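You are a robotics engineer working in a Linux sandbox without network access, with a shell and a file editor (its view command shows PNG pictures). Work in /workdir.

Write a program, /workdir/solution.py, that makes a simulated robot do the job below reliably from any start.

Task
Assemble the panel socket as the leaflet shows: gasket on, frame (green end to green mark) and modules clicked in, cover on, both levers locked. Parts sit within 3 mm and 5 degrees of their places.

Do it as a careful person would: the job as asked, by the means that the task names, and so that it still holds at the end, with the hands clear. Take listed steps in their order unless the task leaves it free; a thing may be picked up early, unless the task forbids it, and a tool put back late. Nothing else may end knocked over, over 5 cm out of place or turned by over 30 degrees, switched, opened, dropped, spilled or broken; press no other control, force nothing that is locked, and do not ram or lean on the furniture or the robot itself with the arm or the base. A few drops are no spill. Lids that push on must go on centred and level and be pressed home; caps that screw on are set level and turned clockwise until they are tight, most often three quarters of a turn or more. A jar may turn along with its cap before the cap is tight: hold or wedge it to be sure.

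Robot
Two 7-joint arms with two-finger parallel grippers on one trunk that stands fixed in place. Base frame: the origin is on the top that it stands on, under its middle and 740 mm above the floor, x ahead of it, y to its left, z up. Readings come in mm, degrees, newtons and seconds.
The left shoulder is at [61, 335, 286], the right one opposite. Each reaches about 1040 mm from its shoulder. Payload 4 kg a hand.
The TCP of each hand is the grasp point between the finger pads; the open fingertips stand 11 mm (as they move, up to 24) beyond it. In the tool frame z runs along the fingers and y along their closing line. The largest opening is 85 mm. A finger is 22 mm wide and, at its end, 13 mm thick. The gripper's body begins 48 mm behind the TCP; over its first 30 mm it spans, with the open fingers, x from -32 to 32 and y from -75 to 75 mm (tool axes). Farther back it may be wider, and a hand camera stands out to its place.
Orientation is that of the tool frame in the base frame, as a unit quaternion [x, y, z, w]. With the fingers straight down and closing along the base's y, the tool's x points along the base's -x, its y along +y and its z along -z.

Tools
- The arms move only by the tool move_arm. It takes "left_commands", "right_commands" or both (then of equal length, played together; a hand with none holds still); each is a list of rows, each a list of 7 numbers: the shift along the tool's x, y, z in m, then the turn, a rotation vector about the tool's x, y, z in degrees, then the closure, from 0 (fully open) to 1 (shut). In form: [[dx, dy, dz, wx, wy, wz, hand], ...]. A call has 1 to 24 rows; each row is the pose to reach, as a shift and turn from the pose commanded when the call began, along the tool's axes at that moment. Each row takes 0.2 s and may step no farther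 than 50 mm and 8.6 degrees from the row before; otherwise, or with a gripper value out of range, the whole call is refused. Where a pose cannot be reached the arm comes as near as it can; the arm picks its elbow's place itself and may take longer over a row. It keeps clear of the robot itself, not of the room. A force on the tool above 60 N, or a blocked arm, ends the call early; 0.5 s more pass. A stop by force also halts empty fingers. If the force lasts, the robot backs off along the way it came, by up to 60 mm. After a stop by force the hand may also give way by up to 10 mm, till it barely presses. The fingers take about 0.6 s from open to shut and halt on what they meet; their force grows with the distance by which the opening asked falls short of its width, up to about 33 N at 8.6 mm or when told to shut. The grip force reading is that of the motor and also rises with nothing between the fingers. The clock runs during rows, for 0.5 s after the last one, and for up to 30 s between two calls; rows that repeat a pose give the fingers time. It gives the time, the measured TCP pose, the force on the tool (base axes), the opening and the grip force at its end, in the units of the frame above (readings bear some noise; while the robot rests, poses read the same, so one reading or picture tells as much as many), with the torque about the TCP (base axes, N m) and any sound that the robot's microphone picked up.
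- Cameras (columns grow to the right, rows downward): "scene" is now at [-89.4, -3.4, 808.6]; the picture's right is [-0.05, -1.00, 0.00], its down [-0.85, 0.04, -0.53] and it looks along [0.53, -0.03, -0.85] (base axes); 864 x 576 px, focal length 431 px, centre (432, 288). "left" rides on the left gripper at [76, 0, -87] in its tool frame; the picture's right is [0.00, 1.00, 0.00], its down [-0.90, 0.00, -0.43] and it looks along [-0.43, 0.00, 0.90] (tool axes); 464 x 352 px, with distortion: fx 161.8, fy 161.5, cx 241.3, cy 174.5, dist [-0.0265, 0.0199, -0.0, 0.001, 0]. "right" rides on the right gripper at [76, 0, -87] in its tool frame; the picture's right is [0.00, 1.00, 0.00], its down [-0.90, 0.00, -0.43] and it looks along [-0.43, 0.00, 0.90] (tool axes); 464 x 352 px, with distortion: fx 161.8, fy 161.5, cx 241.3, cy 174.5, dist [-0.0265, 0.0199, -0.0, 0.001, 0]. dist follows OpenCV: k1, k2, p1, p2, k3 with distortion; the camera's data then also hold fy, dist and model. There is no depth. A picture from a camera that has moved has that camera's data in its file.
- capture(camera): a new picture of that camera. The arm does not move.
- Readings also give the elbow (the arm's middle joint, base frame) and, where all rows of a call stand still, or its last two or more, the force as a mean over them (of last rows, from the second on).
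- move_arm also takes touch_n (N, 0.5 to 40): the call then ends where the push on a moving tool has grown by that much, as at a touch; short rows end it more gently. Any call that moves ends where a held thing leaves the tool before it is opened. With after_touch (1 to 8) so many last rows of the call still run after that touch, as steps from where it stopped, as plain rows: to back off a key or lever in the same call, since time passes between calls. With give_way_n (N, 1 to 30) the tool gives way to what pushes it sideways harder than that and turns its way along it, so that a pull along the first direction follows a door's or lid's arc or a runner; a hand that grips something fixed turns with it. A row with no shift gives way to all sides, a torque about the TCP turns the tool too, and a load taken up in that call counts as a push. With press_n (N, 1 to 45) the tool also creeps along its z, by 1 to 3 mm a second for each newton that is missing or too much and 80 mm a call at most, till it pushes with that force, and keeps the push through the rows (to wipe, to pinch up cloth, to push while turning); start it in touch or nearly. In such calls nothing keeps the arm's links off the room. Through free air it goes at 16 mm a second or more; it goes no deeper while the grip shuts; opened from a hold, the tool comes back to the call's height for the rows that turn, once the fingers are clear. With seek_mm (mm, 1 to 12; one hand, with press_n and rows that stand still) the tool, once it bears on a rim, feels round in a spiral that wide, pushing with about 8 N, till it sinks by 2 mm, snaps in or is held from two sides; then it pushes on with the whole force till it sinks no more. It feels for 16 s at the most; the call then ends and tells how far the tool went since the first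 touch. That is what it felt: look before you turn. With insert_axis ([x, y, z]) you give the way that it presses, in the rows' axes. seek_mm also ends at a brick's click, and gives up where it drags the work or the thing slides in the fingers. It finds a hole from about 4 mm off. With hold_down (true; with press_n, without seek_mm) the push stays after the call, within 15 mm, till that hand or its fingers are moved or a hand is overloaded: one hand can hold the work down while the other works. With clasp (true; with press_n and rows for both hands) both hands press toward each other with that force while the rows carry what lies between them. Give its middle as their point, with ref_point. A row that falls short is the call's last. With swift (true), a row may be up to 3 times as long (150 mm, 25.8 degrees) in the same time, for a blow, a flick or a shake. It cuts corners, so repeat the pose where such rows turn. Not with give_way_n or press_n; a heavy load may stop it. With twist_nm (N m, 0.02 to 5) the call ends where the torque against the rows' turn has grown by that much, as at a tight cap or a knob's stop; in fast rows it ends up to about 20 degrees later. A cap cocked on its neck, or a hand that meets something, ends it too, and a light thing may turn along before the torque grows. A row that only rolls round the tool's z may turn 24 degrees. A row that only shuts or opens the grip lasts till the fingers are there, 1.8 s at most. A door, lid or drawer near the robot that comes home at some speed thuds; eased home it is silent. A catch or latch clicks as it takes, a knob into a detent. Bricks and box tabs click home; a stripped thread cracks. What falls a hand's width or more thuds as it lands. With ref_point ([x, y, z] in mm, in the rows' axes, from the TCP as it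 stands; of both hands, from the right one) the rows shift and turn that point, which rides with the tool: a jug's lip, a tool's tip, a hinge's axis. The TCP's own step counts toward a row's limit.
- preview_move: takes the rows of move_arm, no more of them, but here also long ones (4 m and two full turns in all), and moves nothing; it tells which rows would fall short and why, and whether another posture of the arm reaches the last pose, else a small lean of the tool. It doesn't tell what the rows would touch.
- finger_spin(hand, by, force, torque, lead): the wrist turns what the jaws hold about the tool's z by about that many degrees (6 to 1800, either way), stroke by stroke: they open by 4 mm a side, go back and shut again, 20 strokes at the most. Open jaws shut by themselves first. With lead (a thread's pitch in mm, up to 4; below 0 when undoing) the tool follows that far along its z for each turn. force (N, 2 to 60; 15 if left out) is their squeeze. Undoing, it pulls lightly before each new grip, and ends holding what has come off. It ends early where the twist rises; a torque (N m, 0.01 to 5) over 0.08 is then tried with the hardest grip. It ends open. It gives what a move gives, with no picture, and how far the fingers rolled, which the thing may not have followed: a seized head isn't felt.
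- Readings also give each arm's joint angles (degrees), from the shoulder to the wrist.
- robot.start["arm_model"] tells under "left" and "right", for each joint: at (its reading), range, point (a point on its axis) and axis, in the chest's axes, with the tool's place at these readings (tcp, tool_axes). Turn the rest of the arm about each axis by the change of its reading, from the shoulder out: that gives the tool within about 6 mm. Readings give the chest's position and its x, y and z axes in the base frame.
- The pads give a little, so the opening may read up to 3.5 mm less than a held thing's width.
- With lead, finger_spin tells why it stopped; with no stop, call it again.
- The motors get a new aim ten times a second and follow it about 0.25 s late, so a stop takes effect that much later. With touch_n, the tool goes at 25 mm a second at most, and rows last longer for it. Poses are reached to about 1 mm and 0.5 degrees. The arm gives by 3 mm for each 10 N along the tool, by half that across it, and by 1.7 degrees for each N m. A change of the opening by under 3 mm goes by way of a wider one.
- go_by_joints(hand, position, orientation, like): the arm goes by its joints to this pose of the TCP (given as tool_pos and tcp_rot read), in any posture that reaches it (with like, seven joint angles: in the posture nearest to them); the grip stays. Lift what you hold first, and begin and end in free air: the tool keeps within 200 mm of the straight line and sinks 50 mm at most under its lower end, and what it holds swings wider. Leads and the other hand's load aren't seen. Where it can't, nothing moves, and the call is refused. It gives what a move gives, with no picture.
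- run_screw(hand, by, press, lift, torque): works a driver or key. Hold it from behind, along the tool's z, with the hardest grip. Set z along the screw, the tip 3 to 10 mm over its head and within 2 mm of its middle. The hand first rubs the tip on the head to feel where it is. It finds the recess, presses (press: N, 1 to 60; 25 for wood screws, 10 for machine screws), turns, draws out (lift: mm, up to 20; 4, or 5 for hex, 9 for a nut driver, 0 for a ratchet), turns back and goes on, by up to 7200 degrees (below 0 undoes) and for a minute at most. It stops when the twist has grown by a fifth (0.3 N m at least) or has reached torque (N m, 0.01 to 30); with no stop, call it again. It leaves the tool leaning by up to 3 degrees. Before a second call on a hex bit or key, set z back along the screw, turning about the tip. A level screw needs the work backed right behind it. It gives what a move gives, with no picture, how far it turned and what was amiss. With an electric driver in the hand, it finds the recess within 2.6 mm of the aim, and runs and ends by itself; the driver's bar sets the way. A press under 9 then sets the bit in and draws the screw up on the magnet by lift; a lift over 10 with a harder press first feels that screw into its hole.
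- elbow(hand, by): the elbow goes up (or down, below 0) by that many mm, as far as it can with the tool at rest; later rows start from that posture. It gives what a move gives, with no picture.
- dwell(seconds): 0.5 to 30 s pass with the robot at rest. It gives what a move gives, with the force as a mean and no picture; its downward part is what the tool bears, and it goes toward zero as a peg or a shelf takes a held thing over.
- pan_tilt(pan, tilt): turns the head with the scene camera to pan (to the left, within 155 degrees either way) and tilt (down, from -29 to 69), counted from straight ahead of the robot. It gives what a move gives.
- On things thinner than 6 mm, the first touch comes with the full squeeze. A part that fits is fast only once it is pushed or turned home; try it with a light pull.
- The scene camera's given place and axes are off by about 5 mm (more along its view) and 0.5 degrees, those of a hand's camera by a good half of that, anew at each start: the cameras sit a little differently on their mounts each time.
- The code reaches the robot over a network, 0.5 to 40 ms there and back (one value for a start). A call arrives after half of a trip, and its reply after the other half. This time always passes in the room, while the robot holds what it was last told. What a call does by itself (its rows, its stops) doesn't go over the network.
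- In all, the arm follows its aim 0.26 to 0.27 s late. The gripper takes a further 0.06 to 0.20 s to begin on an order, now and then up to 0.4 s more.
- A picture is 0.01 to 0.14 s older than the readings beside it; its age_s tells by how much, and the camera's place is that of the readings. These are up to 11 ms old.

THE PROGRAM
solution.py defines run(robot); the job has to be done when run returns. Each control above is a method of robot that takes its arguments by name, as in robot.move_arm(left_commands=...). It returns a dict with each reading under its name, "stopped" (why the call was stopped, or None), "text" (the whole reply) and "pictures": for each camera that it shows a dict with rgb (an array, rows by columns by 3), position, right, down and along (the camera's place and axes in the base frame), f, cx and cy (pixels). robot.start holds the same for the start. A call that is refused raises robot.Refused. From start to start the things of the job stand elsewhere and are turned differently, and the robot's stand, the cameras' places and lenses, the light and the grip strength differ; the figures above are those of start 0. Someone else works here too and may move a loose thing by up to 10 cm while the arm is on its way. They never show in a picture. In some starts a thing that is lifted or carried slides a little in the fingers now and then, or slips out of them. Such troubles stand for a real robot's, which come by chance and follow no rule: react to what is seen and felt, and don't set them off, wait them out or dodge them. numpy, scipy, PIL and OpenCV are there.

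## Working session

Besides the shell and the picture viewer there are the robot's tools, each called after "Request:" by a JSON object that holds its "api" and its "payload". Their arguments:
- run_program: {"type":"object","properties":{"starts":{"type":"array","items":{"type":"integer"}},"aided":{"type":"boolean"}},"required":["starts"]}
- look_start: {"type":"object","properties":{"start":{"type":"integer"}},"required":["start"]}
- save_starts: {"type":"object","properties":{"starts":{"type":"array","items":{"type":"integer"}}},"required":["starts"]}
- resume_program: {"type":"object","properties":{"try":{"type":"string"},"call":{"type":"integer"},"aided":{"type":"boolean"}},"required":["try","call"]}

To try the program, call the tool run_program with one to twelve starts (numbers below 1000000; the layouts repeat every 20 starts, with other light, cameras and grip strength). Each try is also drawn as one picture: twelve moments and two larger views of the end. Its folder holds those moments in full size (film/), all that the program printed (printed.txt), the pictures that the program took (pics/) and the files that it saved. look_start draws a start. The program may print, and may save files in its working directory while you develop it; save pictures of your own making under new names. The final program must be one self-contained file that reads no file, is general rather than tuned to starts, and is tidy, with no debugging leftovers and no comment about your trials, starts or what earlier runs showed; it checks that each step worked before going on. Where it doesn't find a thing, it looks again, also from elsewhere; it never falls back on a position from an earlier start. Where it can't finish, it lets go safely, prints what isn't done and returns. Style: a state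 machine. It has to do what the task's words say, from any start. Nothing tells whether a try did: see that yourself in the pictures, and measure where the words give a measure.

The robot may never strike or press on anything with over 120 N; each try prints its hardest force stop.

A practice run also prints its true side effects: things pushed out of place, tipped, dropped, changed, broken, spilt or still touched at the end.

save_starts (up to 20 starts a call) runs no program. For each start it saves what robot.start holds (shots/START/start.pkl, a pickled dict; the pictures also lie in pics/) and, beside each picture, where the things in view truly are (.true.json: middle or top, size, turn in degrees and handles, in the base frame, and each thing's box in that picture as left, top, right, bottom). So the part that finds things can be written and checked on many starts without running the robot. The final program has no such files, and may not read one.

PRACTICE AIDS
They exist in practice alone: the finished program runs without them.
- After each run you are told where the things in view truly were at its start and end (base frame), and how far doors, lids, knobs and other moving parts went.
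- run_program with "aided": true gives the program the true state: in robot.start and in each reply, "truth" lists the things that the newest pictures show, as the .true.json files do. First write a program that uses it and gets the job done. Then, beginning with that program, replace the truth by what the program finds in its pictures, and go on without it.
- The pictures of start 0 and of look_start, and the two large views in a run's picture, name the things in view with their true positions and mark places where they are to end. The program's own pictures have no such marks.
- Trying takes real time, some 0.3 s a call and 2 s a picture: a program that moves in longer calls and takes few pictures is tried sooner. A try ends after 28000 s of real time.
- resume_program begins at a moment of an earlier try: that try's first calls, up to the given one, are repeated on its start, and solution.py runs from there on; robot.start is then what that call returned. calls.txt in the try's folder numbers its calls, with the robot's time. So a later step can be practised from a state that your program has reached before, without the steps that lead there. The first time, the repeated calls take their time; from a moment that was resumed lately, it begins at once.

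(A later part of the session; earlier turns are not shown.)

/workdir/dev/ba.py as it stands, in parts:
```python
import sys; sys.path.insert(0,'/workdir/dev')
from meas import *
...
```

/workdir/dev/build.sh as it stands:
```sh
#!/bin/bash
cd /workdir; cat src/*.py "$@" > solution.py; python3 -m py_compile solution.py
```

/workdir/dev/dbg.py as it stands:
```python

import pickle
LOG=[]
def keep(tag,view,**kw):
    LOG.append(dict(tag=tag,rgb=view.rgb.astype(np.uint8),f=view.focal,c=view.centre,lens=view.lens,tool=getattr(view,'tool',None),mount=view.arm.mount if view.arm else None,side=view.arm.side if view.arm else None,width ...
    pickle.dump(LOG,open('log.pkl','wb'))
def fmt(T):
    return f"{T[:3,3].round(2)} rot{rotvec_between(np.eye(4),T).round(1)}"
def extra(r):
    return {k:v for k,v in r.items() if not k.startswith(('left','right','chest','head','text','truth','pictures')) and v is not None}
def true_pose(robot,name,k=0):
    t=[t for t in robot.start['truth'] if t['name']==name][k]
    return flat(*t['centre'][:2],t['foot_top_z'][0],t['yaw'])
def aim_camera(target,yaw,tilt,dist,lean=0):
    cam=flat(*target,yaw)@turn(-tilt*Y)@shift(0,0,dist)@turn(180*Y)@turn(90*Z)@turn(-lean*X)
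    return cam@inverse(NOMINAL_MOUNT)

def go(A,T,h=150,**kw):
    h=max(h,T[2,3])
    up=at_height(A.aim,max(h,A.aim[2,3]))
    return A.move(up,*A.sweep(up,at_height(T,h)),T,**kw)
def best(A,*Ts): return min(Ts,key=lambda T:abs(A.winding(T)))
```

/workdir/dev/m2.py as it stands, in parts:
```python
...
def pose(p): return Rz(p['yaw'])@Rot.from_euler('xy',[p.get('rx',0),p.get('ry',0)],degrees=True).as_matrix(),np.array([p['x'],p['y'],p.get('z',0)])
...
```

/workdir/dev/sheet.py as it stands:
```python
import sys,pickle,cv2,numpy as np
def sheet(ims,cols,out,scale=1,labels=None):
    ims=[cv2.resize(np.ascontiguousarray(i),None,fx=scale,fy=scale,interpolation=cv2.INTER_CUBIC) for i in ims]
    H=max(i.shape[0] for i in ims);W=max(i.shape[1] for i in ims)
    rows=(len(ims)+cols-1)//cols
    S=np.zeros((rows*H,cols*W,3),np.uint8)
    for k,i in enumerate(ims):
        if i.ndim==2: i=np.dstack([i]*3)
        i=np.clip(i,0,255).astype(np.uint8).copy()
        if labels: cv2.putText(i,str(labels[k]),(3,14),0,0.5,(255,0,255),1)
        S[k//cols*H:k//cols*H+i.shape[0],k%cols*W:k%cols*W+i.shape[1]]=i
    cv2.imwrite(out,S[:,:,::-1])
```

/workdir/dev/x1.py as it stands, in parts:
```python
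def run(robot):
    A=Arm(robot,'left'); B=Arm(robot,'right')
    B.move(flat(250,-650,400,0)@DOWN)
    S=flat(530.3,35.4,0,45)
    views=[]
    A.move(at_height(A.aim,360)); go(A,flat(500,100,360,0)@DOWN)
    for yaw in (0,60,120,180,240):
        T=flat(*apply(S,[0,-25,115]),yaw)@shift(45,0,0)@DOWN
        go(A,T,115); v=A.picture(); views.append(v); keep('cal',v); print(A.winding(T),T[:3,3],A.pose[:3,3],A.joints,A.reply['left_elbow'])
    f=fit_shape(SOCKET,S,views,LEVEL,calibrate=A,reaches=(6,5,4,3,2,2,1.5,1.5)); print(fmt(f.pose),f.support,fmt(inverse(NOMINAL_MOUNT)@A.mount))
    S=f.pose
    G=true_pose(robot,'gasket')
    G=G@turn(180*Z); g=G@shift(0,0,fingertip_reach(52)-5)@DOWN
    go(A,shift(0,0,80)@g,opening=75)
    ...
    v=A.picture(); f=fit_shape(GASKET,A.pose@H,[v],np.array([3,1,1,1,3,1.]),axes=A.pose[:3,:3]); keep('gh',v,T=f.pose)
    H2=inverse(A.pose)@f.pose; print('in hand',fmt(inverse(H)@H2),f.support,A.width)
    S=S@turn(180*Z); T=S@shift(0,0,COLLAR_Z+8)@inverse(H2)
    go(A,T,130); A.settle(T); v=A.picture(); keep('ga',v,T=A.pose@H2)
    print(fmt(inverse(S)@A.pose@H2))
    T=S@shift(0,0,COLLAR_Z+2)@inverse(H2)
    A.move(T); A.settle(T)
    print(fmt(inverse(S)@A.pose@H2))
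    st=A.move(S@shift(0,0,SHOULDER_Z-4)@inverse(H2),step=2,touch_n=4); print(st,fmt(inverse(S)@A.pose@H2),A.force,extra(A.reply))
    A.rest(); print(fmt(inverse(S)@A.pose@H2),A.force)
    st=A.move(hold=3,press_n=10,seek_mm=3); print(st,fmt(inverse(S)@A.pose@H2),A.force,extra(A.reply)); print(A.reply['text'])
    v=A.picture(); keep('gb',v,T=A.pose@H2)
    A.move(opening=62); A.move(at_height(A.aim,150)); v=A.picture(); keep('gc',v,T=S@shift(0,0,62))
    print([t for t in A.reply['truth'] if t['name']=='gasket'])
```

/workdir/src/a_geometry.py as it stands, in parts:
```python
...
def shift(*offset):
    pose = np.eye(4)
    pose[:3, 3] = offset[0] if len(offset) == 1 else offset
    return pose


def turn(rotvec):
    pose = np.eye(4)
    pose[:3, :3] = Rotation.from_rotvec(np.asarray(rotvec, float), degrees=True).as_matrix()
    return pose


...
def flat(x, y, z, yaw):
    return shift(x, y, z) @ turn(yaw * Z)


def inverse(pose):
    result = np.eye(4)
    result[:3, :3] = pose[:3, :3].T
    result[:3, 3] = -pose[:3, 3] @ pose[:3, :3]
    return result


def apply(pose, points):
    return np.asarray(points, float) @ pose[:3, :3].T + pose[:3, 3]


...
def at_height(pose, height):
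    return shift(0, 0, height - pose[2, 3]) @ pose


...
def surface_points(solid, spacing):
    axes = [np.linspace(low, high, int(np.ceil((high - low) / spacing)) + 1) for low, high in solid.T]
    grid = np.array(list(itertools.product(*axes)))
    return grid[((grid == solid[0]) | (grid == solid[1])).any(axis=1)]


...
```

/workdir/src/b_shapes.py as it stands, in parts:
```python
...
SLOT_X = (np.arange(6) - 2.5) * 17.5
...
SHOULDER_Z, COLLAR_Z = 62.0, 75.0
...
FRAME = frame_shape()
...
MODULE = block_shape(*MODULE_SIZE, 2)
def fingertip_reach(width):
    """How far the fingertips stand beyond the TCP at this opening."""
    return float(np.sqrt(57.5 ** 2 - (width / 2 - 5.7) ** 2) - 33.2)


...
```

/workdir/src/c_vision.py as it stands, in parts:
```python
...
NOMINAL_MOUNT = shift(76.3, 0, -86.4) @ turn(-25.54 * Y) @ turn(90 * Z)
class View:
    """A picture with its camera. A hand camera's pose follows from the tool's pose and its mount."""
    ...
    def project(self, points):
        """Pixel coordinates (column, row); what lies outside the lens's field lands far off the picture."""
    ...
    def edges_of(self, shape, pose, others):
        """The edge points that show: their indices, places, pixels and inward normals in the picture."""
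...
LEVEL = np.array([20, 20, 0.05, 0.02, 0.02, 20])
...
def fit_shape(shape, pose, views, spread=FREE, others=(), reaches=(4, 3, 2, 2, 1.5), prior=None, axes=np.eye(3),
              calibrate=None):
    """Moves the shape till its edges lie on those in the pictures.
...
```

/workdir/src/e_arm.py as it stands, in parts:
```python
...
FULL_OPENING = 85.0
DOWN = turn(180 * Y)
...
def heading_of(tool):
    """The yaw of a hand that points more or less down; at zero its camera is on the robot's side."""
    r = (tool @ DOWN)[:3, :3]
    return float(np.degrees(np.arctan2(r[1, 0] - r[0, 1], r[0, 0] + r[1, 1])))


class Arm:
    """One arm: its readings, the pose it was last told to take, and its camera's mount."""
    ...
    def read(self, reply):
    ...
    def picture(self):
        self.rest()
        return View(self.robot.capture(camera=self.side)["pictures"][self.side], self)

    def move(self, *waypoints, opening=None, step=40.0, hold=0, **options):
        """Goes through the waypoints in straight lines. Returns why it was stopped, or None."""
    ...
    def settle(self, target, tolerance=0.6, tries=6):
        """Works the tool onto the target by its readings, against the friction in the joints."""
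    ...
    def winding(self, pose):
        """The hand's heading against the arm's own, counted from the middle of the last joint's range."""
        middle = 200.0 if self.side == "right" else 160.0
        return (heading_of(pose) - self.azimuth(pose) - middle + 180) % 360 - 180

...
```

```bash
cd /workdir; head -12 runs/007_start1/printed.txt; cat > dev/show.py <<'E'
import sys; sys.path.insert(0,'/workdir'); sys.path.insert(0,'/workdir/dev')
import pickle, glob, numpy as np, cv2, types
from sheet import sheet
src=''.join(open(f).read() for f in sorted(glob.glob('/workdir/src/*.py')))
s=types.ModuleType('s'); sys.modules['s']=s; exec(compile(src,'all','exec'),s.__dict__)
open('/tmp/all.py','w').write(src)
class FA:
    pass
ARMS={}
def mkview(l,mount=None,arm=None):
    pic=dict(rgb=l['rgb'],f=l['f'][0],fy=l['f'][1],cx=l['c'][0],cy=l['c'][1],dist=l['lens'])
    if l['side']:
        a=arm or FA(); a.pose=l['tool']; a.width=l['width']; a.side=l['side']
        if arm is None: a.mount=l['mount'] if mount is None else mount
        return s.View(pic,a)
    P=l['placed']; pic.update(position=P[:3,3],right=P[:3,0],down=P[:3,1],along=P[:3,2]); return s.View(pic)
def load(run): return pickle.load(open(glob.glob(f'/workdir/runs/{run}*/log.pkl')[0],'rb'))
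def overlay(v,items,crop=None,S=3,hand=False):
    x0,y0,x1,y1=crop or (0,0,v.rgb.shape[1],v.rgb.shape[0])
    im=cv2.resize(v.rgb[y0:y1,x0:x1].astype(np.uint8),None,fx=S,fy=S,interpolation=cv2.INTER_CUBIC)
    tr=lambda q:(int(round((q[0]+.5-x0)*S-.5)),int(round((q[1]+.5-y0)*S-.5)))
    for shape,T in items:
        for q in v.edges_of(shape,T,[])[2]: cv2.circle(im,tr(q),1 if S>2 else 0,(255,0,255),-1)
    if hand:
        for b in v.hand.solids:
            c=s.apply(v.tool,s.surface_points(b,2)); 
            h=cv2.convexHull(np.array([tr(q) for q in np.clip(v.project(c),-500,1000)],np.int32)); cv2.polylines(im,[h],True,(0,255,0),1)
    return im
E
python3 -c "
import sys; sys.path.insert(0,'dev')
from show import *
L=load('007'); ims=[]
for l in L[5:]:
    ims.append(overlay(mkview(l),[(s.GASKET,l['T'])],(120,70,360,352),2.6,hand=l['tag'] in('g','gh')))
sheet(ims,3,'dev/v.png')
"
```

```text
-129.60018792220566 [592.97766953  17.72233047 115.        ] [547.2  62.  236.3] [175.4 -57.7  98.   69.3  57.   94.3 115.8] [410.4, 343.5, 513.4]
-71.82072540867354 [570.47766953  56.69347364 115.        ] [571.   55.7 117.3] [175.3 -74.8  90.7  74.4  75.5  93.2  49.5] [465.7, 350.3, 403.2]
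-9.541878913704238 [525.47766953  56.69347364 115.        ] [526.2  54.9 114.9] [174.  -68.5  97.7  84.   68.2  85.2 -15.2] [448.4, 358.2, 445.2]
55.26781264427987 [502.97766953  17.72233047 115.        ] [517.1  40.6 115.5] [175.3 -70.3  94.9  84.3  70.3  87.1 -42.4] [452.4, 348.0, 436.2]
117.13487739474408 [525.47766953 -21.2488127  115.        ] [517.7  40.9 115.5] [175.3 -70.2  95.1  84.2  70.1  87.  -43.9] [451.2, 352.6, 435.9]
[530.57  35.24  -0.  ] rot[ 0.   0.  45.4] 0.9257637133819977 [ 1.73 -0.02 -0.71] rot[ 0.1 -0.5 -0.3]
gasket [710.76 213.56  14.  ] rot[   0.     0.  -134.4] 0.8831544474456793
grip 52.0 32.1 [-0.09 -0.02  0.09] {'t': 35.2}
in hand [ 0.3   0.09 -0.48] rot[-0.  -0.7  0.1] 0.8618248490518176 52.0
[-8.06 -2.17 94.22] rot[ 0.9 -0.3  0.7]
[-7.28 -1.26 85.72] rot[ 0.9 -0.3  1.1]
stopped in row 7 (left hand): the force on the tool changed by as much as was asked; the commanded pose now lies on the row's line, as far along as the tool got [-8.41 -0.72 77.52] rot[0.8 0.3 1.3] [ 0.5  0.3 -0.5] {'stopped': "stopped in row 7 (left hand): the force on the tool changed by as much as was asked; the commanded pose now lies on the row's line, as far along as the tool got", 't': 52.8, 'stopped in row 7 (left hand)': "the force on the tool changed by as much as was asked; the commanded pose now lies on the row's line, as far along as the tool got"}
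```

View /workdir/dev/v.png

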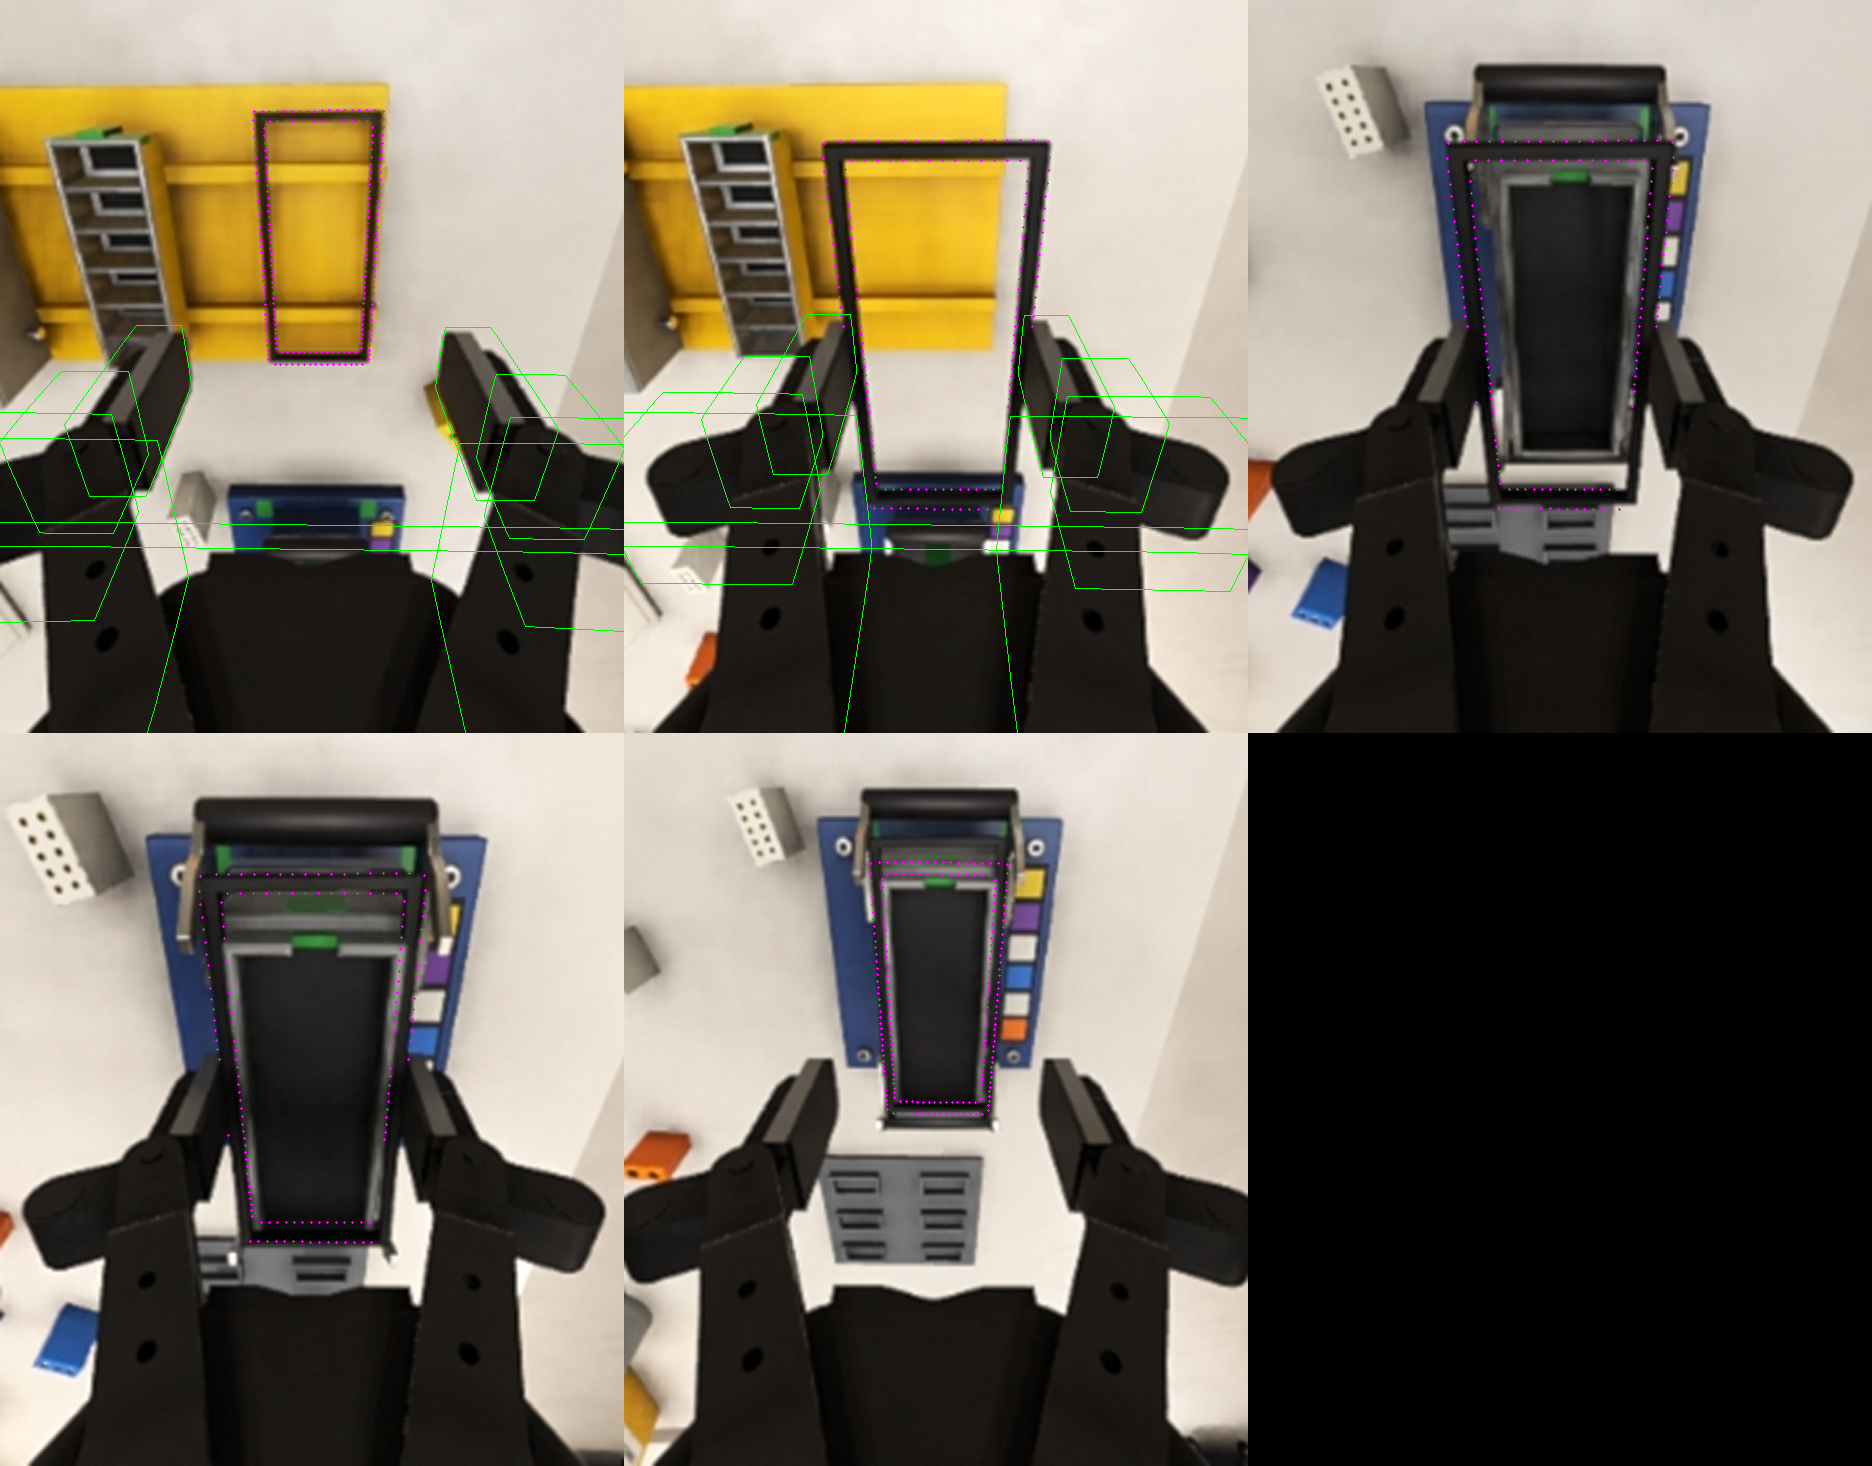

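```bash
cd /workdir; python3 -c "
import pickle,numpy as np
for s in range(20):
    d=pickle.load(open(f'shots/{s}/start.pkl','rb'))
    print(s,*[(np.round(d[a+'_tool_pos']).astype(int).tolist(),np.round(d[a+'_joint angles']).astype(int).tolist()) for a in ('left','right')],d['head pan, tilt'],np.round(d['pictures']['scene']['position']),d['pictures']['scene']['f'],d['pictures']['left']['f'],d['pictures']['right']['f'],d['chest position'][2],d['arm_model']['left']['point'][0][:2])
"
```

```text
0 ([357, 120, 374], [15, 8, -24, 86, 3, 86, 141]) ([499, -335, 244], [-42, 38, -69, 91, 36, 77, 148]) [-2.7, 58.0] [-89.  -3. 809.] 431.4 161.8 161.8 285.9 [60.0, 330.0]
1 ([420, 345, 360], [117, -36, 77, 91, 36, 97, 142]) ([452, -85, 334], [20, 22, -19, 75, 7, 84, 142]) [18.4, 62.5] [-98.  21. 803.] 412.6 161.8 161.8 285.9 [60.0, 330.0]
2 ([460, 290, 312], [-41, 28, -72, 89, 27, 82, 147]) ([362, -101, 366], [20, 10, -21, 85, 4, 85, 139]) [9.2, 61.7] [-94.  10. 804.] 422.5 161.8 161.8 285.9 [60.0, 330.0]
3 ([418, 192, 368], [-3, 12, -31, 84, 6, 86, 153]) ([433, -155, 356], [-5, 18, -42, 81, 12, 86, 143]) [23.7, 68.8] [-108.   23.  797.] 325.3 161.8 161.8 285.8 [60.0, 330.0]
4 ([420, 187, 318], [-9, 15, -39, 91, 9, 78, 149]) ([491, -233, 317], [-25, 30, -63, 81, 27, 85, 143]) [1.3, 63.0] [-95.   2. 803.] 407.4 161.8 161.8 285.8 [60.0, 330.0]
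5 ([449, 98, 308], [10, 23, -31, 81, 12, 79, 138]) ([452, -301, 317], [-46, 34, -85, 90, 34, 88, 140]) [-5.0, 59.0] [-91.  -6. 808.] 363.0 161.8 161.8 285.9 [60.0, 330.0]
6 ([499, 216, 294], [-21, 32, -59, 82, 27, 82, 141]) ([456, -296, 270], [130, -37, 94, 98, 37, 80, 138]) [17.2, 57.0] [-91.  21. 810.] 322.1 161.8 161.8 285.8 [60.0, 330.0]
7 ([417, 194, 373], [-22, 17, -58, 83, 14, 88, 145]) ([404, -221, 307], [-30, 16, -60, 97, 14, 76, 147]) [-1.2, 53.1] [-84.  -2. 815.] 347.8 161.8 161.8 285.7 [60.0, 330.0]
8 ([414, 201, 353], [-5, 11, -31, 88, 6, 83, 154]) ([435, -148, 348], [15, 15, -14, 82, 4, 84, 151]) [-6.0, 55.7] [-87.  -8. 812.] 406.5 161.8 161.8 285.9 [60.0, 330.0]
9 ([342, 158, 375], [13, 3, -19, 91, 1, 86, 148]) ([500, -215, 307], [-21, 32, -61, 80, 28, 84, 141]) [7.7, 63.4] [-96.   9. 802.] 332.7 161.8 161.8 285.8 [60.0, 330.0]
10 ([432, 158, 346], [-4, 17, -39, 83, 11, 84, 145]) ([427, -170, 362], [-11, 17, -47, 82, 13, 87, 144]) [3.8, 57.9] [-89.   5. 809.] 352.0 161.8 161.8 285.6 [60.0, 330.0]
11 ([432, 157, 317], [-11, 21, -50, 87, 16, 80, 139]) ([417, -194, 335], [-10, 13, -39, 89, 8, 80, 150]) [8.0, 59.3] [-91.  10. 807.] 323.2 161.8 161.8 285.8 [60.0, 330.0]
12 ([496, 360, 280], [36, 27, 61, 90, -24, 78, -152]) ([372, -59, 310], [32, 15, -11, 88, 3, 77, 136]) [3.9, 53.9] [-85.   5. 814.] 343.5 161.8 161.8 285.7 [60.0, 330.0]
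13 ([429, 166, 315], [-4, 17, -37, 89, 10, 78, 146]) ([415, -198, 371], [-12, 12, -42, 84, 8, 87, 151]) [-1.6, 56.3] [-87.  -2. 811.] 426.1 161.8 161.8 285.9 [60.0, 330.0]
14 ([441, 131, 327], [-2, 22, -44, 82, 15, 82, 138]) ([372, -270, 329], [119, -31, 74, 103, 30, 87, 131]) [1.7, 59.9] [-92.   2. 806.] 357.9 161.8 161.8 286.0 [60.0, 330.0]
15 ([418, 190, 344], [7, 11, -18, 88, 3, 82, 155]) ([464, -284, 299], [-42, 37, -84, 90, 37, 86, 136]) [-4.0, 58.6] [-90.  -5. 808.] 413.5 161.8 161.8 285.9 [60.0, 330.0]
16 ([402, 224, 365], [-40, 22, -81, 88, 22, 89, 139]) ([427, -171, 278], [-10, 20, -46, 94, 15, 72, 142]) [6.0, 57.1] [-89.   8. 810.] 358.9 161.8 161.8 285.8 [60.0, 330.0]
17 ([426, 174, 296], [-15, 20, -52, 92, 16, 76, 140]) ([426, -174, 348], [1, 14, -28, 85, 6, 83, 150]) [-3.1, 56.1] [-87.  -4. 811.] 442.0 161.8 161.8 285.8 [60.0, 330.0]
18 ([414, 200, 350], [-13, 12, -41, 88, 8, 83, 151]) ([484, -248, 312], [-30, 30, -66, 84, 28, 84, 143]) [4.5, 59.3] [-91.   5. 807.] 350.3 161.8 161.8 285.8 [60.0, 330.0]
19 ([443, 573, 293], [-16, 21, 25, 84, -9, 77, -139]) ([376, -19, 285], [42, 20, -4, 86, 1, 74, 134]) [16.5, 57.6] [-92.  20. 809.] 323.0 161.8 161.8 285.7 [60.0, 330.0]
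```

```bash
cd /workdir; cat >> src/e_arm.py <<'E'
    def unfold(self):
        """Brings the arm into its plain posture, elbow up, at a high place out of the way."""
        sign = 1 if self.side == "left" else -1
        self.move(at_height(self.aim, 400), opening=FULL_OPENING)
        azimuth = sign * 65.0
        target = flat(*self.shoulder[:2], 400, azimuth) @ shift(400, 0, 0) @ turn(sign * 90 * Z) @ DOWN
        self.read(self.robot.go_by_joints(
            hand=self.side, position=target[:3, 3].tolist(),
            orientation=Rotation.from_matrix(target[:3, :3]).as_quat().tolist(),
            like=[-65.0, 10.0, 0.0, 80.0, 0.0, 90.0, 90.0]))
        self.aim = target

E
python3 - <<'E'
s=open('dev/x1.py').read()
s=s.replace("    B.move(flat(250,-650,400,0)@DOWN)\n","    B.unfold(); A.unfold(); print(A.joints,B.joints,A.pose[:3,3],B.pose[:3,3])\n")
s=s.replace("A.move(at_height(A.aim,360)); go(A,flat(500,100,360,0)@DOWN)","go(A,flat(500,100,360,0)@DOWN); print(A.joints); print(robot.preview_move(left_commands=[[-.2,0,0,0,0,0,0],[-.4,0,0.2,0,0,0,0]]));print(robot.preview_move(left_commands=[[.3,0,0,0,0,0,0],[.45,-0.1,0.3,0,0,0,0]]));print(robot.preview_move(left_commands=[[0,0,0,0,0,100,0]]))")
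s=s.replace("; print(A.reply['text'])","")
s=s.replace("print(st,","print(bool(st),")
open('dev/x1.py','w').write(s)
s=open('dev/dbg.py').read()
s=s.replace("('left','right','chest','head','text','truth','pictures')","('left','right','chest','head','text','truth','pictures','stopped in')")
open('dev/dbg.py','w').write(s)
E
dev/build.sh dev/dbg.py dev/x1.py
```

```text
(no output)
```

Request:
{"api": "run_program", "payload": {"starts": [1], "aided": true}}

```text
start 1: the program ran to its end; ended at 83 s after 50 calls; force stops 0; side effects: none; picture: runs/008_start1/film.png
truly, at the start (base frame, mm): gasket middle [711.0, 214.0, 17.0], turned 45.0 degrees; socket cover middle [590.0, 334.0, 35.0], turned 45.0 degrees; module frame middle [651.0, 275.0, 25.0], turned 45.0 degrees; orange power module middle [279.0, 73.0, 17.0], turned -141.0 degrees; white signal module middle [524.0, 143.0, 17.0], turned -31.0 degrees; blue air module middle [222.0, -27.0, 17.0], turned 8.0 degrees; white signal module middle [405.0, 162.0, 17.0], turned 147.0 degrees; purple data module middle [179.0, 30.0, 17.0], turned 155.0 degrees; yellow brake module middle [694.0, 89.0, 17.0], turned -8.0 degrees; leaflet middle [335.0, 354.0, 133.0], turned 51.0 degrees; left locking lever middle [478.0, -17.0, 52.0], turned to 45.0 degrees (shut 0.0, open 45.0); module stand middle [343.0, -110.0, 6.0], turned 45.0 degrees; right locking lever middle [582.0, 87.0, 52.0], turned to 45.0 degrees (shut 0.0, open 45.0); ribbed parts board middle [650.0, 274.0, 7.0], turned 45.0 degrees
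truly, at the end (base frame, mm): gasket middle [531.0, 35.0, 65.0], turned 45.0 degrees; socket cover middle [590.0, 334.0, 35.0], turned 45.0 degrees; module frame middle [651.0, 275.0, 25.0], turned 45.0 degrees; orange power module middle [279.0, 73.0, 17.0], turned -141.0 degrees; white signal module middle [524.0, 143.0, 17.0], turned -31.0 degrees; blue air module middle [222.0, -27.0, 17.0], turned 8.0 degrees; white signal module middle [405.0, 162.0, 17.0], turned 147.0 degrees; purple data module middle [179.0, 30.0, 17.0], turned 155.0 degrees; yellow brake module middle [694.0, 89.0, 17.0], turned -8.0 degrees; left locking lever middle [478.0, -17.0, 52.0], turned to 45.0 degrees (shut 0.0, open 45.0); right locking lever middle [582.0, 87.0, 52.0], turned to 45.0 degrees (shut 0.0, open 45.0); module stand middle [343.0, -110.0, 6.0], turned 45.0 degrees; ribbed parts board middle [650.0, 274.0, 7.0], turned 45.0 degrees; leaflet middle [335.0, 354.0, 133.0], turned 51.0 degrees
truly, parts that move: left locking lever turns from 0 (shut) to 45 (open) degrees: 45 at the start, 45 to 45 on the way, 45 at the end; right locking lever turns from 0 (shut) to 45 (open) degrees: 45 at the start, 45 to 45 on the way, 45 at the end
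0, 87.0, 52.0], 'handles': [[589.0, 94.0, 49.0]], 'moves': 'turns', 'axis': [-0.71, 0.71, 0.0], 'pivot': [559.0, 64.0, 52.0], 'now': 45.0, 'shut_open': [0.0, 45.0]}, {'name': 'left locking lever', 'centre': [478.0, -17.0, 52.0], 'handles': [[472.0, -23.0, 49.0]], 'moves': 'turns', 'axis': [0.71, -0.71, 0.0], 'pivot': [502.0, 7.0, 52.0], 'now': 45.0, 'shut_open': [0.0, 45.0]}, {'name': 'leaflet', 'centre': [335.0, 354.0, 133.0], 'size': [420.0, 193.0, 265.0], 'yaw': 51.0, 'tilt': 0, 'foot_top_z': [0.0, 265.0]}, {'name': 'ribbed parts board', 'centre': [650.0, 274.0, 7.0], 'size': [144.0, 230.0, 14.0], 'yaw': 45.0, 'tilt': 0, 'foot_top_z': [0.0, 14.0]}, {'name': 'module stand', 'centre': [343.0, -110.0, 6.0], 'size': [140.0, 130.0, 12.0], 'yaw': 45.0, 'tilt': 0, 'foot_top_z': [0.0, 12.0]}], 'pictures': {}}
-129.60018792220566 [592.97766953  17.72233047 115.        ] [592.5  18.6 114.8] [ 14.5  56.8 -37.9  61.   32.7  71.8 130.9] [404.4, 249.6, 516.9]
-71.82072540867354 [570.47766953  56.69347364 115.        ] [570.4  56.2 115.8] [ 15.6  49.  -25.1  71.9  21.   63.5  77.5] [364.8, 250.1, 565.4]
-9.541878913704238 [525.47766953  56.69347364 115.        ] [526.5  56.5 114.7] [ 24.   42.4 -10.7  81.9   8.4  56.4  23.6] [319.4, 218.0, 599.2]
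55.26781264427987 [502.97766953  17.72233047 115.        ] [502.7  18.1 114.4] [ 37.8  41.7   5.   82.3  -4.2  56.  -31.5] [283.0, 164.1, 600.4]
117.13487739474408 [525.47766953 -21.2488127  115.        ] [525.4 -21.9 114.8] [ 47.2  47.6  20.2  72.1 -16.7  63.2 -85.5] [277.7, 104.5, 568.2]
[530.33  34.89  -0.  ] rot[ 0.   0.  45.3] 0.9215126012013299 [ 1.26 -0.07 -0.74] rot[ 0.2 -0.4 -0.2]
gasket [711.09 213.68  14.  ] rot[   0.     0.  -134.4] 0.8456734534096984
grip 52.0 31.8 [ 0.01  0.18 -0.02] {'t': 47.0}
in hand [ 0.39 -0.26 -0.63] rot[ 0.  -0.6  0.1] 0.8456874809574965 52.0
[-0.6   0.11 82.86] rot[0.2 0.3 0.1]
[ 0.52 -0.13 77.66] rot[-0.2 -0.2  0.1]
True [ 0.45  0.08 66.36] rot[-0.2 -0.2  0.1] [ 0.4 -0.6 -1.2] {'stopped': "stopped in row 9 (left hand): the force on the tool changed by as much as was asked; the commanded pose now lies on the row's line, as far along as the tool got", 't': 59.8}
[ 0.45  0.22 66.36] rot[-0.2 -0.2 -0. ] [ 0.44 -0.1  -0.15]
False [-0.23 -0.22 64.87] rot[ 1.  -0.6 -0.2] [-0.7   0.36  7.39] {'t': 78.0, 'the left tool went since the first touch': [0.0, 0.9, -1.4]}
[{'name': 'gasket', 'centre': [531.0, 35.0, 65.0], 'size': [124.0, 52.0, 5.0], 'yaw': 45.0, 'tilt': 0, 'foot_top_z': [62.0, 67.0]}]
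```

```bash
cd /workdir; cut -c1-700 $(ls -d runs/* | tail -1)/printed.txt | head -12
```

```text
[-63.3  11.7   1.7  76.2  -0.6  92.1  89.9] [-63.1  12.5   2.9  75.1  -0.6  92.4  90.8] [233.7 690.2 400.1] [ 230.9 -698.1  400.2]
[  4.2  32.  -46.2  62.3  22.5  94.1 136. ]
{'stopped': None, 'text': 'left hand would fall short: row 1, 2 (row 1: joint 6 at its end (1 is at the shoulder); short by 59.0 mm and 0.0 degrees; no clear posture reaches the last pose from here)', 'left hand would fall short': 'row 1, 2 (row 1: joint 6 at its end (1 is at the shoulder); short by 59.0 mm and 0.0 degrees; no clear posture reaches the last pose from here)', 'truth': [{'name': 'gasket', 'centre': [711.0, 214.0, 17.0], 'size': [124.0, 52.0, 5.0], 'yaw': 45.0, 'tilt': 0, 'foot_top_z': [14.0, 19.0]}, {'name': 'socket cover', 'centre': [590.0, 334.0, 35.0], 'size': [124.0, 64.0, 41.0], 'yaw': 45.0, 'tilt': 0, 'foot_top_z': [14.0, 55.0]}, {'name': 'module frame', 'centre': [651.0
{'stopped': None, 'text': "left hand would fall short: row 2 (row 2: the arm would meet the robot's body; short by 75.0 mm and 0.0 degrees; no clear posture reaches the last pose from here; it does with the tool turned by [0.0, 30.0, 0.0] degrees about the base axes)", 'left hand would fall short': "row 2 (row 2: the arm would meet the robot's body; short by 75.0 mm and 0.0 degrees; no clear posture reaches the last pose from here; it does with the tool turned by [0.0, 30.0, 0.0] degrees about the base axes)", 'truth': [{'name': 'gasket', 'centre': [711.0, 214.0, 17.0], 'size': [124.0, 52.0, 5.0], 'yaw': 45.0, 'tilt': 0, 'foot_top_z': [14.0, 19.0]}, {'name': 'socket cover', 'centre': [590.0,
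{'stopped': None, 'text': 'left hand would fall short: row 1 (row 1: joint 6, 7 at its end (1 is at the shoulder); short by 2.0 mm and 34.0 degrees; another posture of the arm reaches the last pose)', 'left hand would fall short': 'row 1 (row 1: joint 6, 7 at its end (1 is at the shoulder); short by 2.0 mm and 34.0 degrees; another posture of the arm reaches the last pose)', 'truth': [{'name': 'gasket', 'centre': [711.0, 214.0, 17.0], 'size': [124.0, 52.0, 5.0], 'yaw': 45.0, 'tilt': 0, 'foot_top_z': [14.0, 19.0]}, {'name': 'socket cover', 'centre': [590.0, 334.0, 35.0], 'size': [124.0, 64.0, 41.0], 'yaw': 45.0, 'tilt': 0, 'foot_top_z': [14.0, 55.0]}, {'name': 'module frame', 'centre': [651.0
-129.60018792220566 [592.97766953  17.72233047 115.        ] [592.5  18.6 114.8] [ 14.5  56.8 -37.9  61.   32.7  71.8 130.9] [404.4, 249.6, 516.9]
-71.82072540867354 [570.47766953  56.69347364 115.        ] [570.4  56.2 115.8] [ 15.6  49.  -25.1  71.9  21.   63.5  77.5] [364.8, 250.1, 565.4]
-9.541878913704238 [525.47766953  56.69347364 115.        ] [526.5  56.5 114.7] [ 24.   42.4 -10.7  81.9   8.4  56.4  23.6] [319.4, 218.0, 599.2]
55.26781264427987 [502.97766953  17.72233047 115.        ] [502.7  18.1 114.4] [ 37.8  41.7   5.   82.3  -4.2  56.  -31.5] [283.0, 164.1, 600.4]
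117.13487739474408 [525.47766953 -21.2488127  115.        ] [525.4 -21.9 114.8] [ 47.2  47.6  20.2  72.1 -16.7  63.2 -85.5] [277.7, 104.5, 568.2]
[530.33  34.89  -0.  ] rot[ 0.   0.  45.3] 0.9215126012013299 [ 1.26 -0.07 -0.74] rot[ 0.2 -0.4 -0.2]
gasket [711.09 213.68  14.  ] rot[   0.     0.  -134.4] 0.8456734534096984
```

```bash
cd /workdir; tail -2 runs/008_start1/calls.txt; python3 - <<'E'
s=open('src/e_arm.py').read()
s=s.replace('''        middle = 200.0 if self.side == "right" else 160.0
        return (heading_of(pose) - self.azimuth(pose) - middle + 180) % 360 - 180''','''        return (heading_of(pose) - self.azimuth(pose)) % 360 - 180''')
open('src/e_arm.py','w').write(s)
E
cat >> dev/dbg.py <<'E'
def resumed(robot,start):
    if 'arm_model' not in robot.start:
        robot.start['arm_model']={'left':{'point':[0,[61,335,0]]},'right':{'point':[0,[61,-335,0]]}}
def brief(r):
    return {k:(v[:90] if isinstance(v,str) else v) for k,v in extra(r).items()}
def tr(A,name): return [(t['centre'],t.get('yaw'),t.get('tilt'),t.get('foot_top_z'),t.get('now')) for t in A.reply['truth'] if name in t['name']]
E
cat > dev/x2.py <<'E'
def pick(A,shape,G,width,top,depth,flip,tag):
    def grasp(G): return G@shift(0,0,top-depth+fingertip_reach(width))@turn(flip*Z)@DOWN
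    go(A,shift(0,0,60)@grasp(G),opening=width+22)
    v=A.picture(); f=fit_shape(shape,G,[v],LEVEL); print(tag,fmt(f.pose),f.support); keep(tag,v,T=f.pose)
    G=f.pose; g=grasp(G)
    A.move(g); A.settle(g,1.0)
    A.move(opening=0); print('grip',A.width,A.reply['left_finger_force'],A.force,brief(A.reply))
    H=inverse(A.pose)@G
    A.move(at_height(A.aim,150))
    v=A.picture(); f=fit_shape(shape,A.pose@H,[v],np.array([3,1,.3,1,3,1.]),axes=A.pose[:3,:3]); keep(tag+'h',v,T=f.pose)
    H2=inverse(A.pose)@f.pose; print('in hand',fmt(inverse(H)@H2),f.support,A.width, fmt(inverse(H2)))
    return H2
def run(robot):
    resumed(robot,1)
    A=Arm(robot,'left'); A.mount=NOMINAL_MOUNT@shift(1.26,-.07,-.74)@turn([.2,-.4,-.2])
    S=flat(530.33,34.89,0,45.3)
    F=flat(651,275,14,45)@shift(-1.5,0,0)
    H=pick(A,FRAME,F,36.6,22,8,180,'frame')
    def st(tag,s=None): print(tag,fmt(inverse(S)@A.pose@H),A.force,brief(A.reply))
    go(A,S@shift(0,0,COLLAR_Z+8)@inverse(H),140)
    T=S@shift(0,0,COLLAR_Z+2)@inverse(H); A.move(T); A.settle(T); st('above')
    A.move(S@shift(0,0,50)@inverse(H),step=2,touch_n=4); st('touch')
    v=A.picture(); keep('fa',v,T=A.pose@H)
    for f in (5,10,20,30):
        A.move(hold=5,press_n=f); st(f'press{f}')
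    v=A.picture(); keep('fb',v,T=A.pose@H)
    A.move(opening=46); A.move(at_height(A.aim,130),opening=70); v=A.picture(); print(tr(A,'frame')); keep('fc',v,T=S@shift(0,0,62))
E
dev/build.sh dev/dbg.py dev/x2.py
```

```text
49 82.9 s dwell
50 82.9 s capture
```

Request:
{"api": "resume_program", "payload": {"try": "008_start1", "call": 49, "aided": true}}

```text
start 1: the program ran to its end; ended at 116 s after 28 calls; force stops 0; side effects: none; picture: runs/009_start1/film.png
truly, at the start (base frame, mm): gasket middle [711.0, 214.0, 17.0], turned 45.0 degrees; socket cover middle [590.0, 334.0, 35.0], turned 45.0 degrees; module frame middle [651.0, 275.0, 25.0], turned 45.0 degrees; orange power module middle [279.0, 73.0, 17.0], turned -141.0 degrees; white signal module middle [524.0, 143.0, 17.0], turned -31.0 degrees; blue air module middle [222.0, -27.0, 17.0], turned 8.0 degrees; white signal module middle [405.0, 162.0, 17.0], turned 147.0 degrees; purple data module middle [179.0, 30.0, 17.0], turned 155.0 degrees; yellow brake module middle [694.0, 89.0, 17.0], turned -8.0 degrees; leaflet middle [335.0, 354.0, 133.0], turned 51.0 degrees; left locking lever middle [478.0, -17.0, 52.0], turned to 45.0 degrees (shut 0.0, open 45.0); module stand middle [343.0, -110.0, 6.0], turned 45.0 degrees; right locking lever middle [582.0, 87.0, 52.0], turned to 45.0 degrees (shut 0.0, open 45.0); ribbed parts board middle [650.0, 274.0, 7.0], turned 45.0 degrees
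truly, at the end (base frame, mm): gasket middle [530.0, 36.0, 65.0], turned 45.0 degrees; socket cover middle [590.0, 334.0, 35.0], turned 45.0 degrees; module frame middle [531.0, 36.0, 75.0], turned 45.0 degrees; orange power module middle [279.0, 73.0, 17.0], turned -141.0 degrees; white signal module middle [524.0, 143.0, 17.0], turned -31.0 degrees; blue air module middle [222.0, -27.0, 17.0], turned 8.0 degrees; white signal module middle [405.0, 162.0, 17.0], turned 147.0 degrees; purple data module middle [179.0, 30.0, 17.0], turned 155.0 degrees; yellow brake module middle [694.0, 89.0, 17.0], turned -8.0 degrees; left locking lever middle [478.0, -17.0, 52.0], turned to 45.0 degrees (shut 0.0, open 45.0); right locking lever middle [582.0, 87.0, 52.0], turned to 45.0 degrees (shut 0.0, open 45.0); module stand middle [343.0, -110.0, 6.0], turned 45.0 degrees; ribbed parts board middle [650.0, 274.0, 7.0], turned 45.0 degrees; leaflet middle [335.0, 354.0, 133.0], turned 51.0 degrees
truly, parts that move: left locking lever turns from 0 (shut) to 45 (open) degrees: 45 at the start, 45 to 45 on the way, 45 at the end; right locking lever turns from 0 (shut) to 45 (open) degrees: 45 at the start, 45 to 45 on the way, 45 at the end
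frame [650.86 273.76  14.  ] rot[-0.  -0.  45.8] 0.8321378527041459
grip 36.5 32.4 [-0.1  -0.06  0.08] {'t': 90.0}
in hand [-0.03  0.2  -0.08] rot[-0.   0.3  0.5] 0.7736201530908398 36.5 [ 0.06  0.08 36.08] rot[179.9  -0.7   0.4]
above [-7.000e-02 -2.900e-01  7.662e+01] rot[-0.2  0.2 -0.2] [ 0.7  0.6 -1. ] {'t': 100.8}
touch [1.010e+00 1.000e-02 6.392e+01] rot[ 0.2  0.2 -0.2] [ 0.7  0.4 -0.4] {'stopped': 'stopped in row 9 (left hand): the force on the tool changed by as much as was asked; the c', 't': 103.2, 'heard': 'snap'}
press5 [1.010e+00 1.000e-02 6.392e+01] rot[ 0.2  0.2 -0.2] [-0.88  1.76  3.79] {'t': 106.1}
press10 [1.010e+00 1.000e-02 6.392e+01] rot[ 0.2  0.2 -0.2] [-2.39  2.14  8.4 ] {'t': 107.8}
press20 [ 8.900e-01 -6.000e-02  6.382e+01] rot[-0.   0.3 -0.2] [-5.65  4.37 17.73] {'t': 109.6}
press30 [ 1.03  0.22 60.82] rot[-0.   0.3  0.1] [-8.91  6.65 26.18] {'t': 111.3}
[([531.0, 36.0, 75.0], 45.0, 0, [64.0, 86.0], None)]
```

```bash
cd /workdir; tail -2 runs/009_start1/calls.txt; python3 - <<'E'
s=open('dev/x2.py').read()
a=s.index("    F=flat(651")
s=s[:a]+'''    np.set_printoptions(suppress=True)
    M=flat(279,73,0,-141)
    H=pick(A,MODULE,M,30,34,12,0,'mod')
    slot=S@shift(SLOT_X[0],0,0)
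    def st(tag,s=None): print(tag,fmt(inverse(slot)@A.pose@H),A.force,A.reply.get('heard'),A.reply['t'],(A.reply['stopped'] or '')[27:60])
    slot=slot@turn(180*Z)
    go(A,slot@shift(0,0,92)@inverse(H),140)
    for d in [(0,0),(0.8,0),(-0.8,0),(1.5,0),(-1.5,0),(2.5,0),(0,1.5),(0,-1.5),(0,2.5)]:
        T=slot@shift(*d,87.5)@inverse(H); A.move(T); A.settle(T,0.5); st(f'above{d}')
        A.move(shift(0,0,-9)@A.aim,step=1.5,touch_n=5); st('   touch')
        A.move(shift(0,0,88-(A.pose@H)[2,3])@A.aim)
    v=A.picture(); f=fit_shape(MODULE,A.pose@H,[v],np.array([3,1,3,1,3,1.]),axes=A.pose[:3,:3]); keep('mh',v,T=f.pose); print(fmt(inverse(H)@inverse(A.pose)@f.pose))
    H=inverse(A.pose)@f.pose
    T=slot@shift(0,0,87.5)@inverse(H); A.move(T); A.settle(T,0.5); st('above')
    for k in range(14):
        A.move(shift(0,0,-2)@A.aim,hold=2); st('   down')
        if A.force[2]>15: break
    A.move(opening=40); A.move(at_height(A.aim,130),opening=70); v=A.picture(); print(tr(A,'orange')); keep('mc',v,T=slot@shift(0,0,66))
'''
open('dev/x3.py','w').write(s)
E
dev/build.sh dev/dbg.py dev/x3.py
```

```text
76 116.1 s dwell
77 116.2 s capture
```

Request:
{"api": "resume_program", "payload": {"try": "009_start1", "call": 76, "aided": true}}

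```text
start 1: the program ran to its end; ended at 200 s after 82 calls; force stops 0; side effects: none; picture: runs/010_start1/film.png
truly, at the start (base frame, mm): gasket middle [711.0, 214.0, 17.0], turned 45.0 degrees; socket cover middle [590.0, 334.0, 35.0], turned 45.0 degrees; module frame middle [651.0, 275.0, 25.0], turned 45.0 degrees; orange power module middle [279.0, 73.0, 17.0], turned -141.0 degrees; white signal module middle [524.0, 143.0, 17.0], turned -31.0 degrees; blue air module middle [222.0, -27.0, 17.0], turned 8.0 degrees; white signal module middle [405.0, 162.0, 17.0], turned 147.0 degrees; purple data module middle [179.0, 30.0, 17.0], turned 155.0 degrees; yellow brake module middle [694.0, 89.0, 17.0], turned -8.0 degrees; leaflet middle [335.0, 354.0, 133.0], turned 51.0 degrees; left locking lever middle [478.0, -17.0, 52.0], turned to 45.0 degrees (shut 0.0, open 45.0); module stand middle [343.0, -110.0, 6.0], turned 45.0 degrees; right locking lever middle [582.0, 87.0, 52.0], turned to 45.0 degrees (shut 0.0, open 45.0); ribbed parts board middle [650.0, 274.0, 7.0], turned 45.0 degrees
truly, at the end (base frame, mm): gasket middle [530.0, 36.0, 65.0], turned 45.0 degrees; socket cover middle [590.0, 334.0, 35.0], turned 45.0 degrees; module frame middle [531.0, 36.0, 75.0], turned 45.0 degrees; orange power module middle [499.0, 4.0, 84.0], turned -135.0 degrees; white signal module middle [524.0, 143.0, 17.0], turned -31.0 degrees; blue air module middle [222.0, -27.0, 17.0], turned 8.0 degrees; white signal module middle [405.0, 162.0, 17.0], turned 147.0 degrees; purple data module middle [179.0, 30.0, 17.0], turned 155.0 degrees; yellow brake module middle [694.0, 89.0, 17.0], turned -8.0 degrees; left locking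 lever middle [478.0, -17.0, 52.0], turned to 45.0 degrees (shut 0.0, open 45.0); right locking lever middle [582.0, 87.0, 52.0], turned to 45.0 degrees (shut 0.0, open 45.0); module stand middle [343.0, -110.0, 6.0], turned 45.0 degrees; ribbed parts board middle [650.0, 274.0, 7.0], turned 45.0 degrees; leaflet middle [335.0, 354.0, 133.0], turned 51.0 degrees
truly, parts that move: left locking lever turns from 0 (shut) to 45 (open) degrees: 45 at the start, 45 to 45 on the way, 45 at the end; right locking lever turns from 0 (shut) to 45 (open) degrees: 45 at the start, 45 to 45 on the way, 45 at the end
31 84.89] rot[ 0.1 -0.1  0. ] [-0.5 -0.9  0.7] None 144.2 ): the force on the tool changed 
above(1.5, 0) [ 1.12 -1.13 87.59] rot[-0.1 -0.   0.1] [ 0.5 -0.2 -0.9] None 151.5 
   touch [ 0.59 -0.57 79.19] rot[-0.2  0.   0.1] [-1.   3.2  1.8] None 153.4 
above(-1.5, 0) [-0.71  0.15 87.49] rot[-0.1 -0.   0. ] [-0.2 -0.6 -0.3] None 160.7 
   touch [-1.96  0.2  85.79] rot[ 0.1  0.  -0.4] [-0.5  0.6  0.6] None 162.3 ): the force on the tool changed 
above(2.5, 0) [ 2.78  0.25 87.19] rot[0.1 0.  0.1] [-0.2 -0.7 -0.5] None 163.8 
   touch [ 2.78  0.54 86.19] rot[0.1 0.  0.1] [0.  0.2 1. ] None 165.3 ): the force on the tool changed 
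above(0, 1.5) [-0.33  1.26 87.19] rot[0.1 0.  0.1] [-0.1 -0.1 -0.1] None 167.8 
   touch [-0.33  1.83 85.59] rot[0.1 0.  0.1] [-0.8 -0.2  0.6] None 169.2 ): the force on the tool changed 
above(0, -1.5) [-0.52 -1.47 87.79] rot[-0.2  0.2  0.1] [-0.3  0.  -0.1] None 170.9 
   touch [ 0.05 -1.19 84.29] rot[-0.2  0.2 -0.1] [ 0.3 -1.1  1.1] None 172.7 ): the force on the tool changed 
above(0, 2.5) [-0.22  2.69 87.29] rot[ 0.2 -0.   0.1] [-1.  -0.1  1.1] None 175.2 
   touch [-0.07  3.25 85.69] rot[ 0.2 -0.   0.1] [-0.2  1.3  0.8] None 176.8 ): the force on the tool changed 
[-0.86  0.06 -1.12] rot[ 0.   2.1 -0. ]
above [-0.22 -0.57 86.99] rot[-0.2  0.1 -0.1] [ 0.6  0.1 -0.2] None 180.4 
   down [-0.22 -0.29 84.69] rot[-0.2  0.1 -0.1] [-0.09 -0.44 -0.14] None 181.5 
   down [-0.08 -0.43 82.39] rot[-0.2  0.1 -0.1] [ 0.3  -0.14  0.09] None 182.7 
   down [-0.08 -0.43 80.29] rot[-0.2  0.1 -0.1] [-0.27  0.13  0.09] None 183.8 
   down [-0.21 -0.69 79.4 ] rot[-0.5 -0.2 -0.1] [-2.31  0.1   1.59] None 185.0 
   down [-0.24 -0.62 77.9 ] rot[-0.4  0.1 -0.1] [-1.51  0.54  2.49] None 186.2 
   down [-0.12 -0.57 75.5 ] rot[-0.3 -0.1 -0.1] [-2.51  0.04  2.08] None 187.3 
   down [-0.17 -0.69 73.4 ] rot[-0.4  0.1 -0.1] [-1.67 -0.28  1.95] None 188.5 
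   down [-0.17 -0.55 72.  ] rot[-0.4  0.1 -0.1] [-3.1  -0.07  4.1 ] None 189.6 
   down [-0.24 -0.48 71.4 ] rot[-0.4  0.1 -0.1] [-3.03  0.6   5.87] None 190.8 
   down [-0.1  -0.48 70.5 ] rot[-0.4  0.1 -0.1] [-4.03  0.82  7.63] None 192.0 
   down [-0.03 -0.55 69.7 ] rot[-0.4  0.1 -0.1] [-4.36  1.17  9.38] None 193.1 
   down [ 0.04 -0.62 66.8 ] rot[-0.4  0.1 -0.2] [-4.41  0.86  8.27] snap 194.3 
   down [-0.05 -0.4  65.7 ] rot[-0.1 -0.2 -0.2] [-4.5   0.63  9.83] None 195.5 
   down [-0.07 -0.43 65.7 ] rot[-0.1 -0.1 -0.1] [-5.09  1.51 13.17] None 196.6 
[([499.0, 4.0, 84.0], -135.0, 1, [67.0, 101.0], None)]
```

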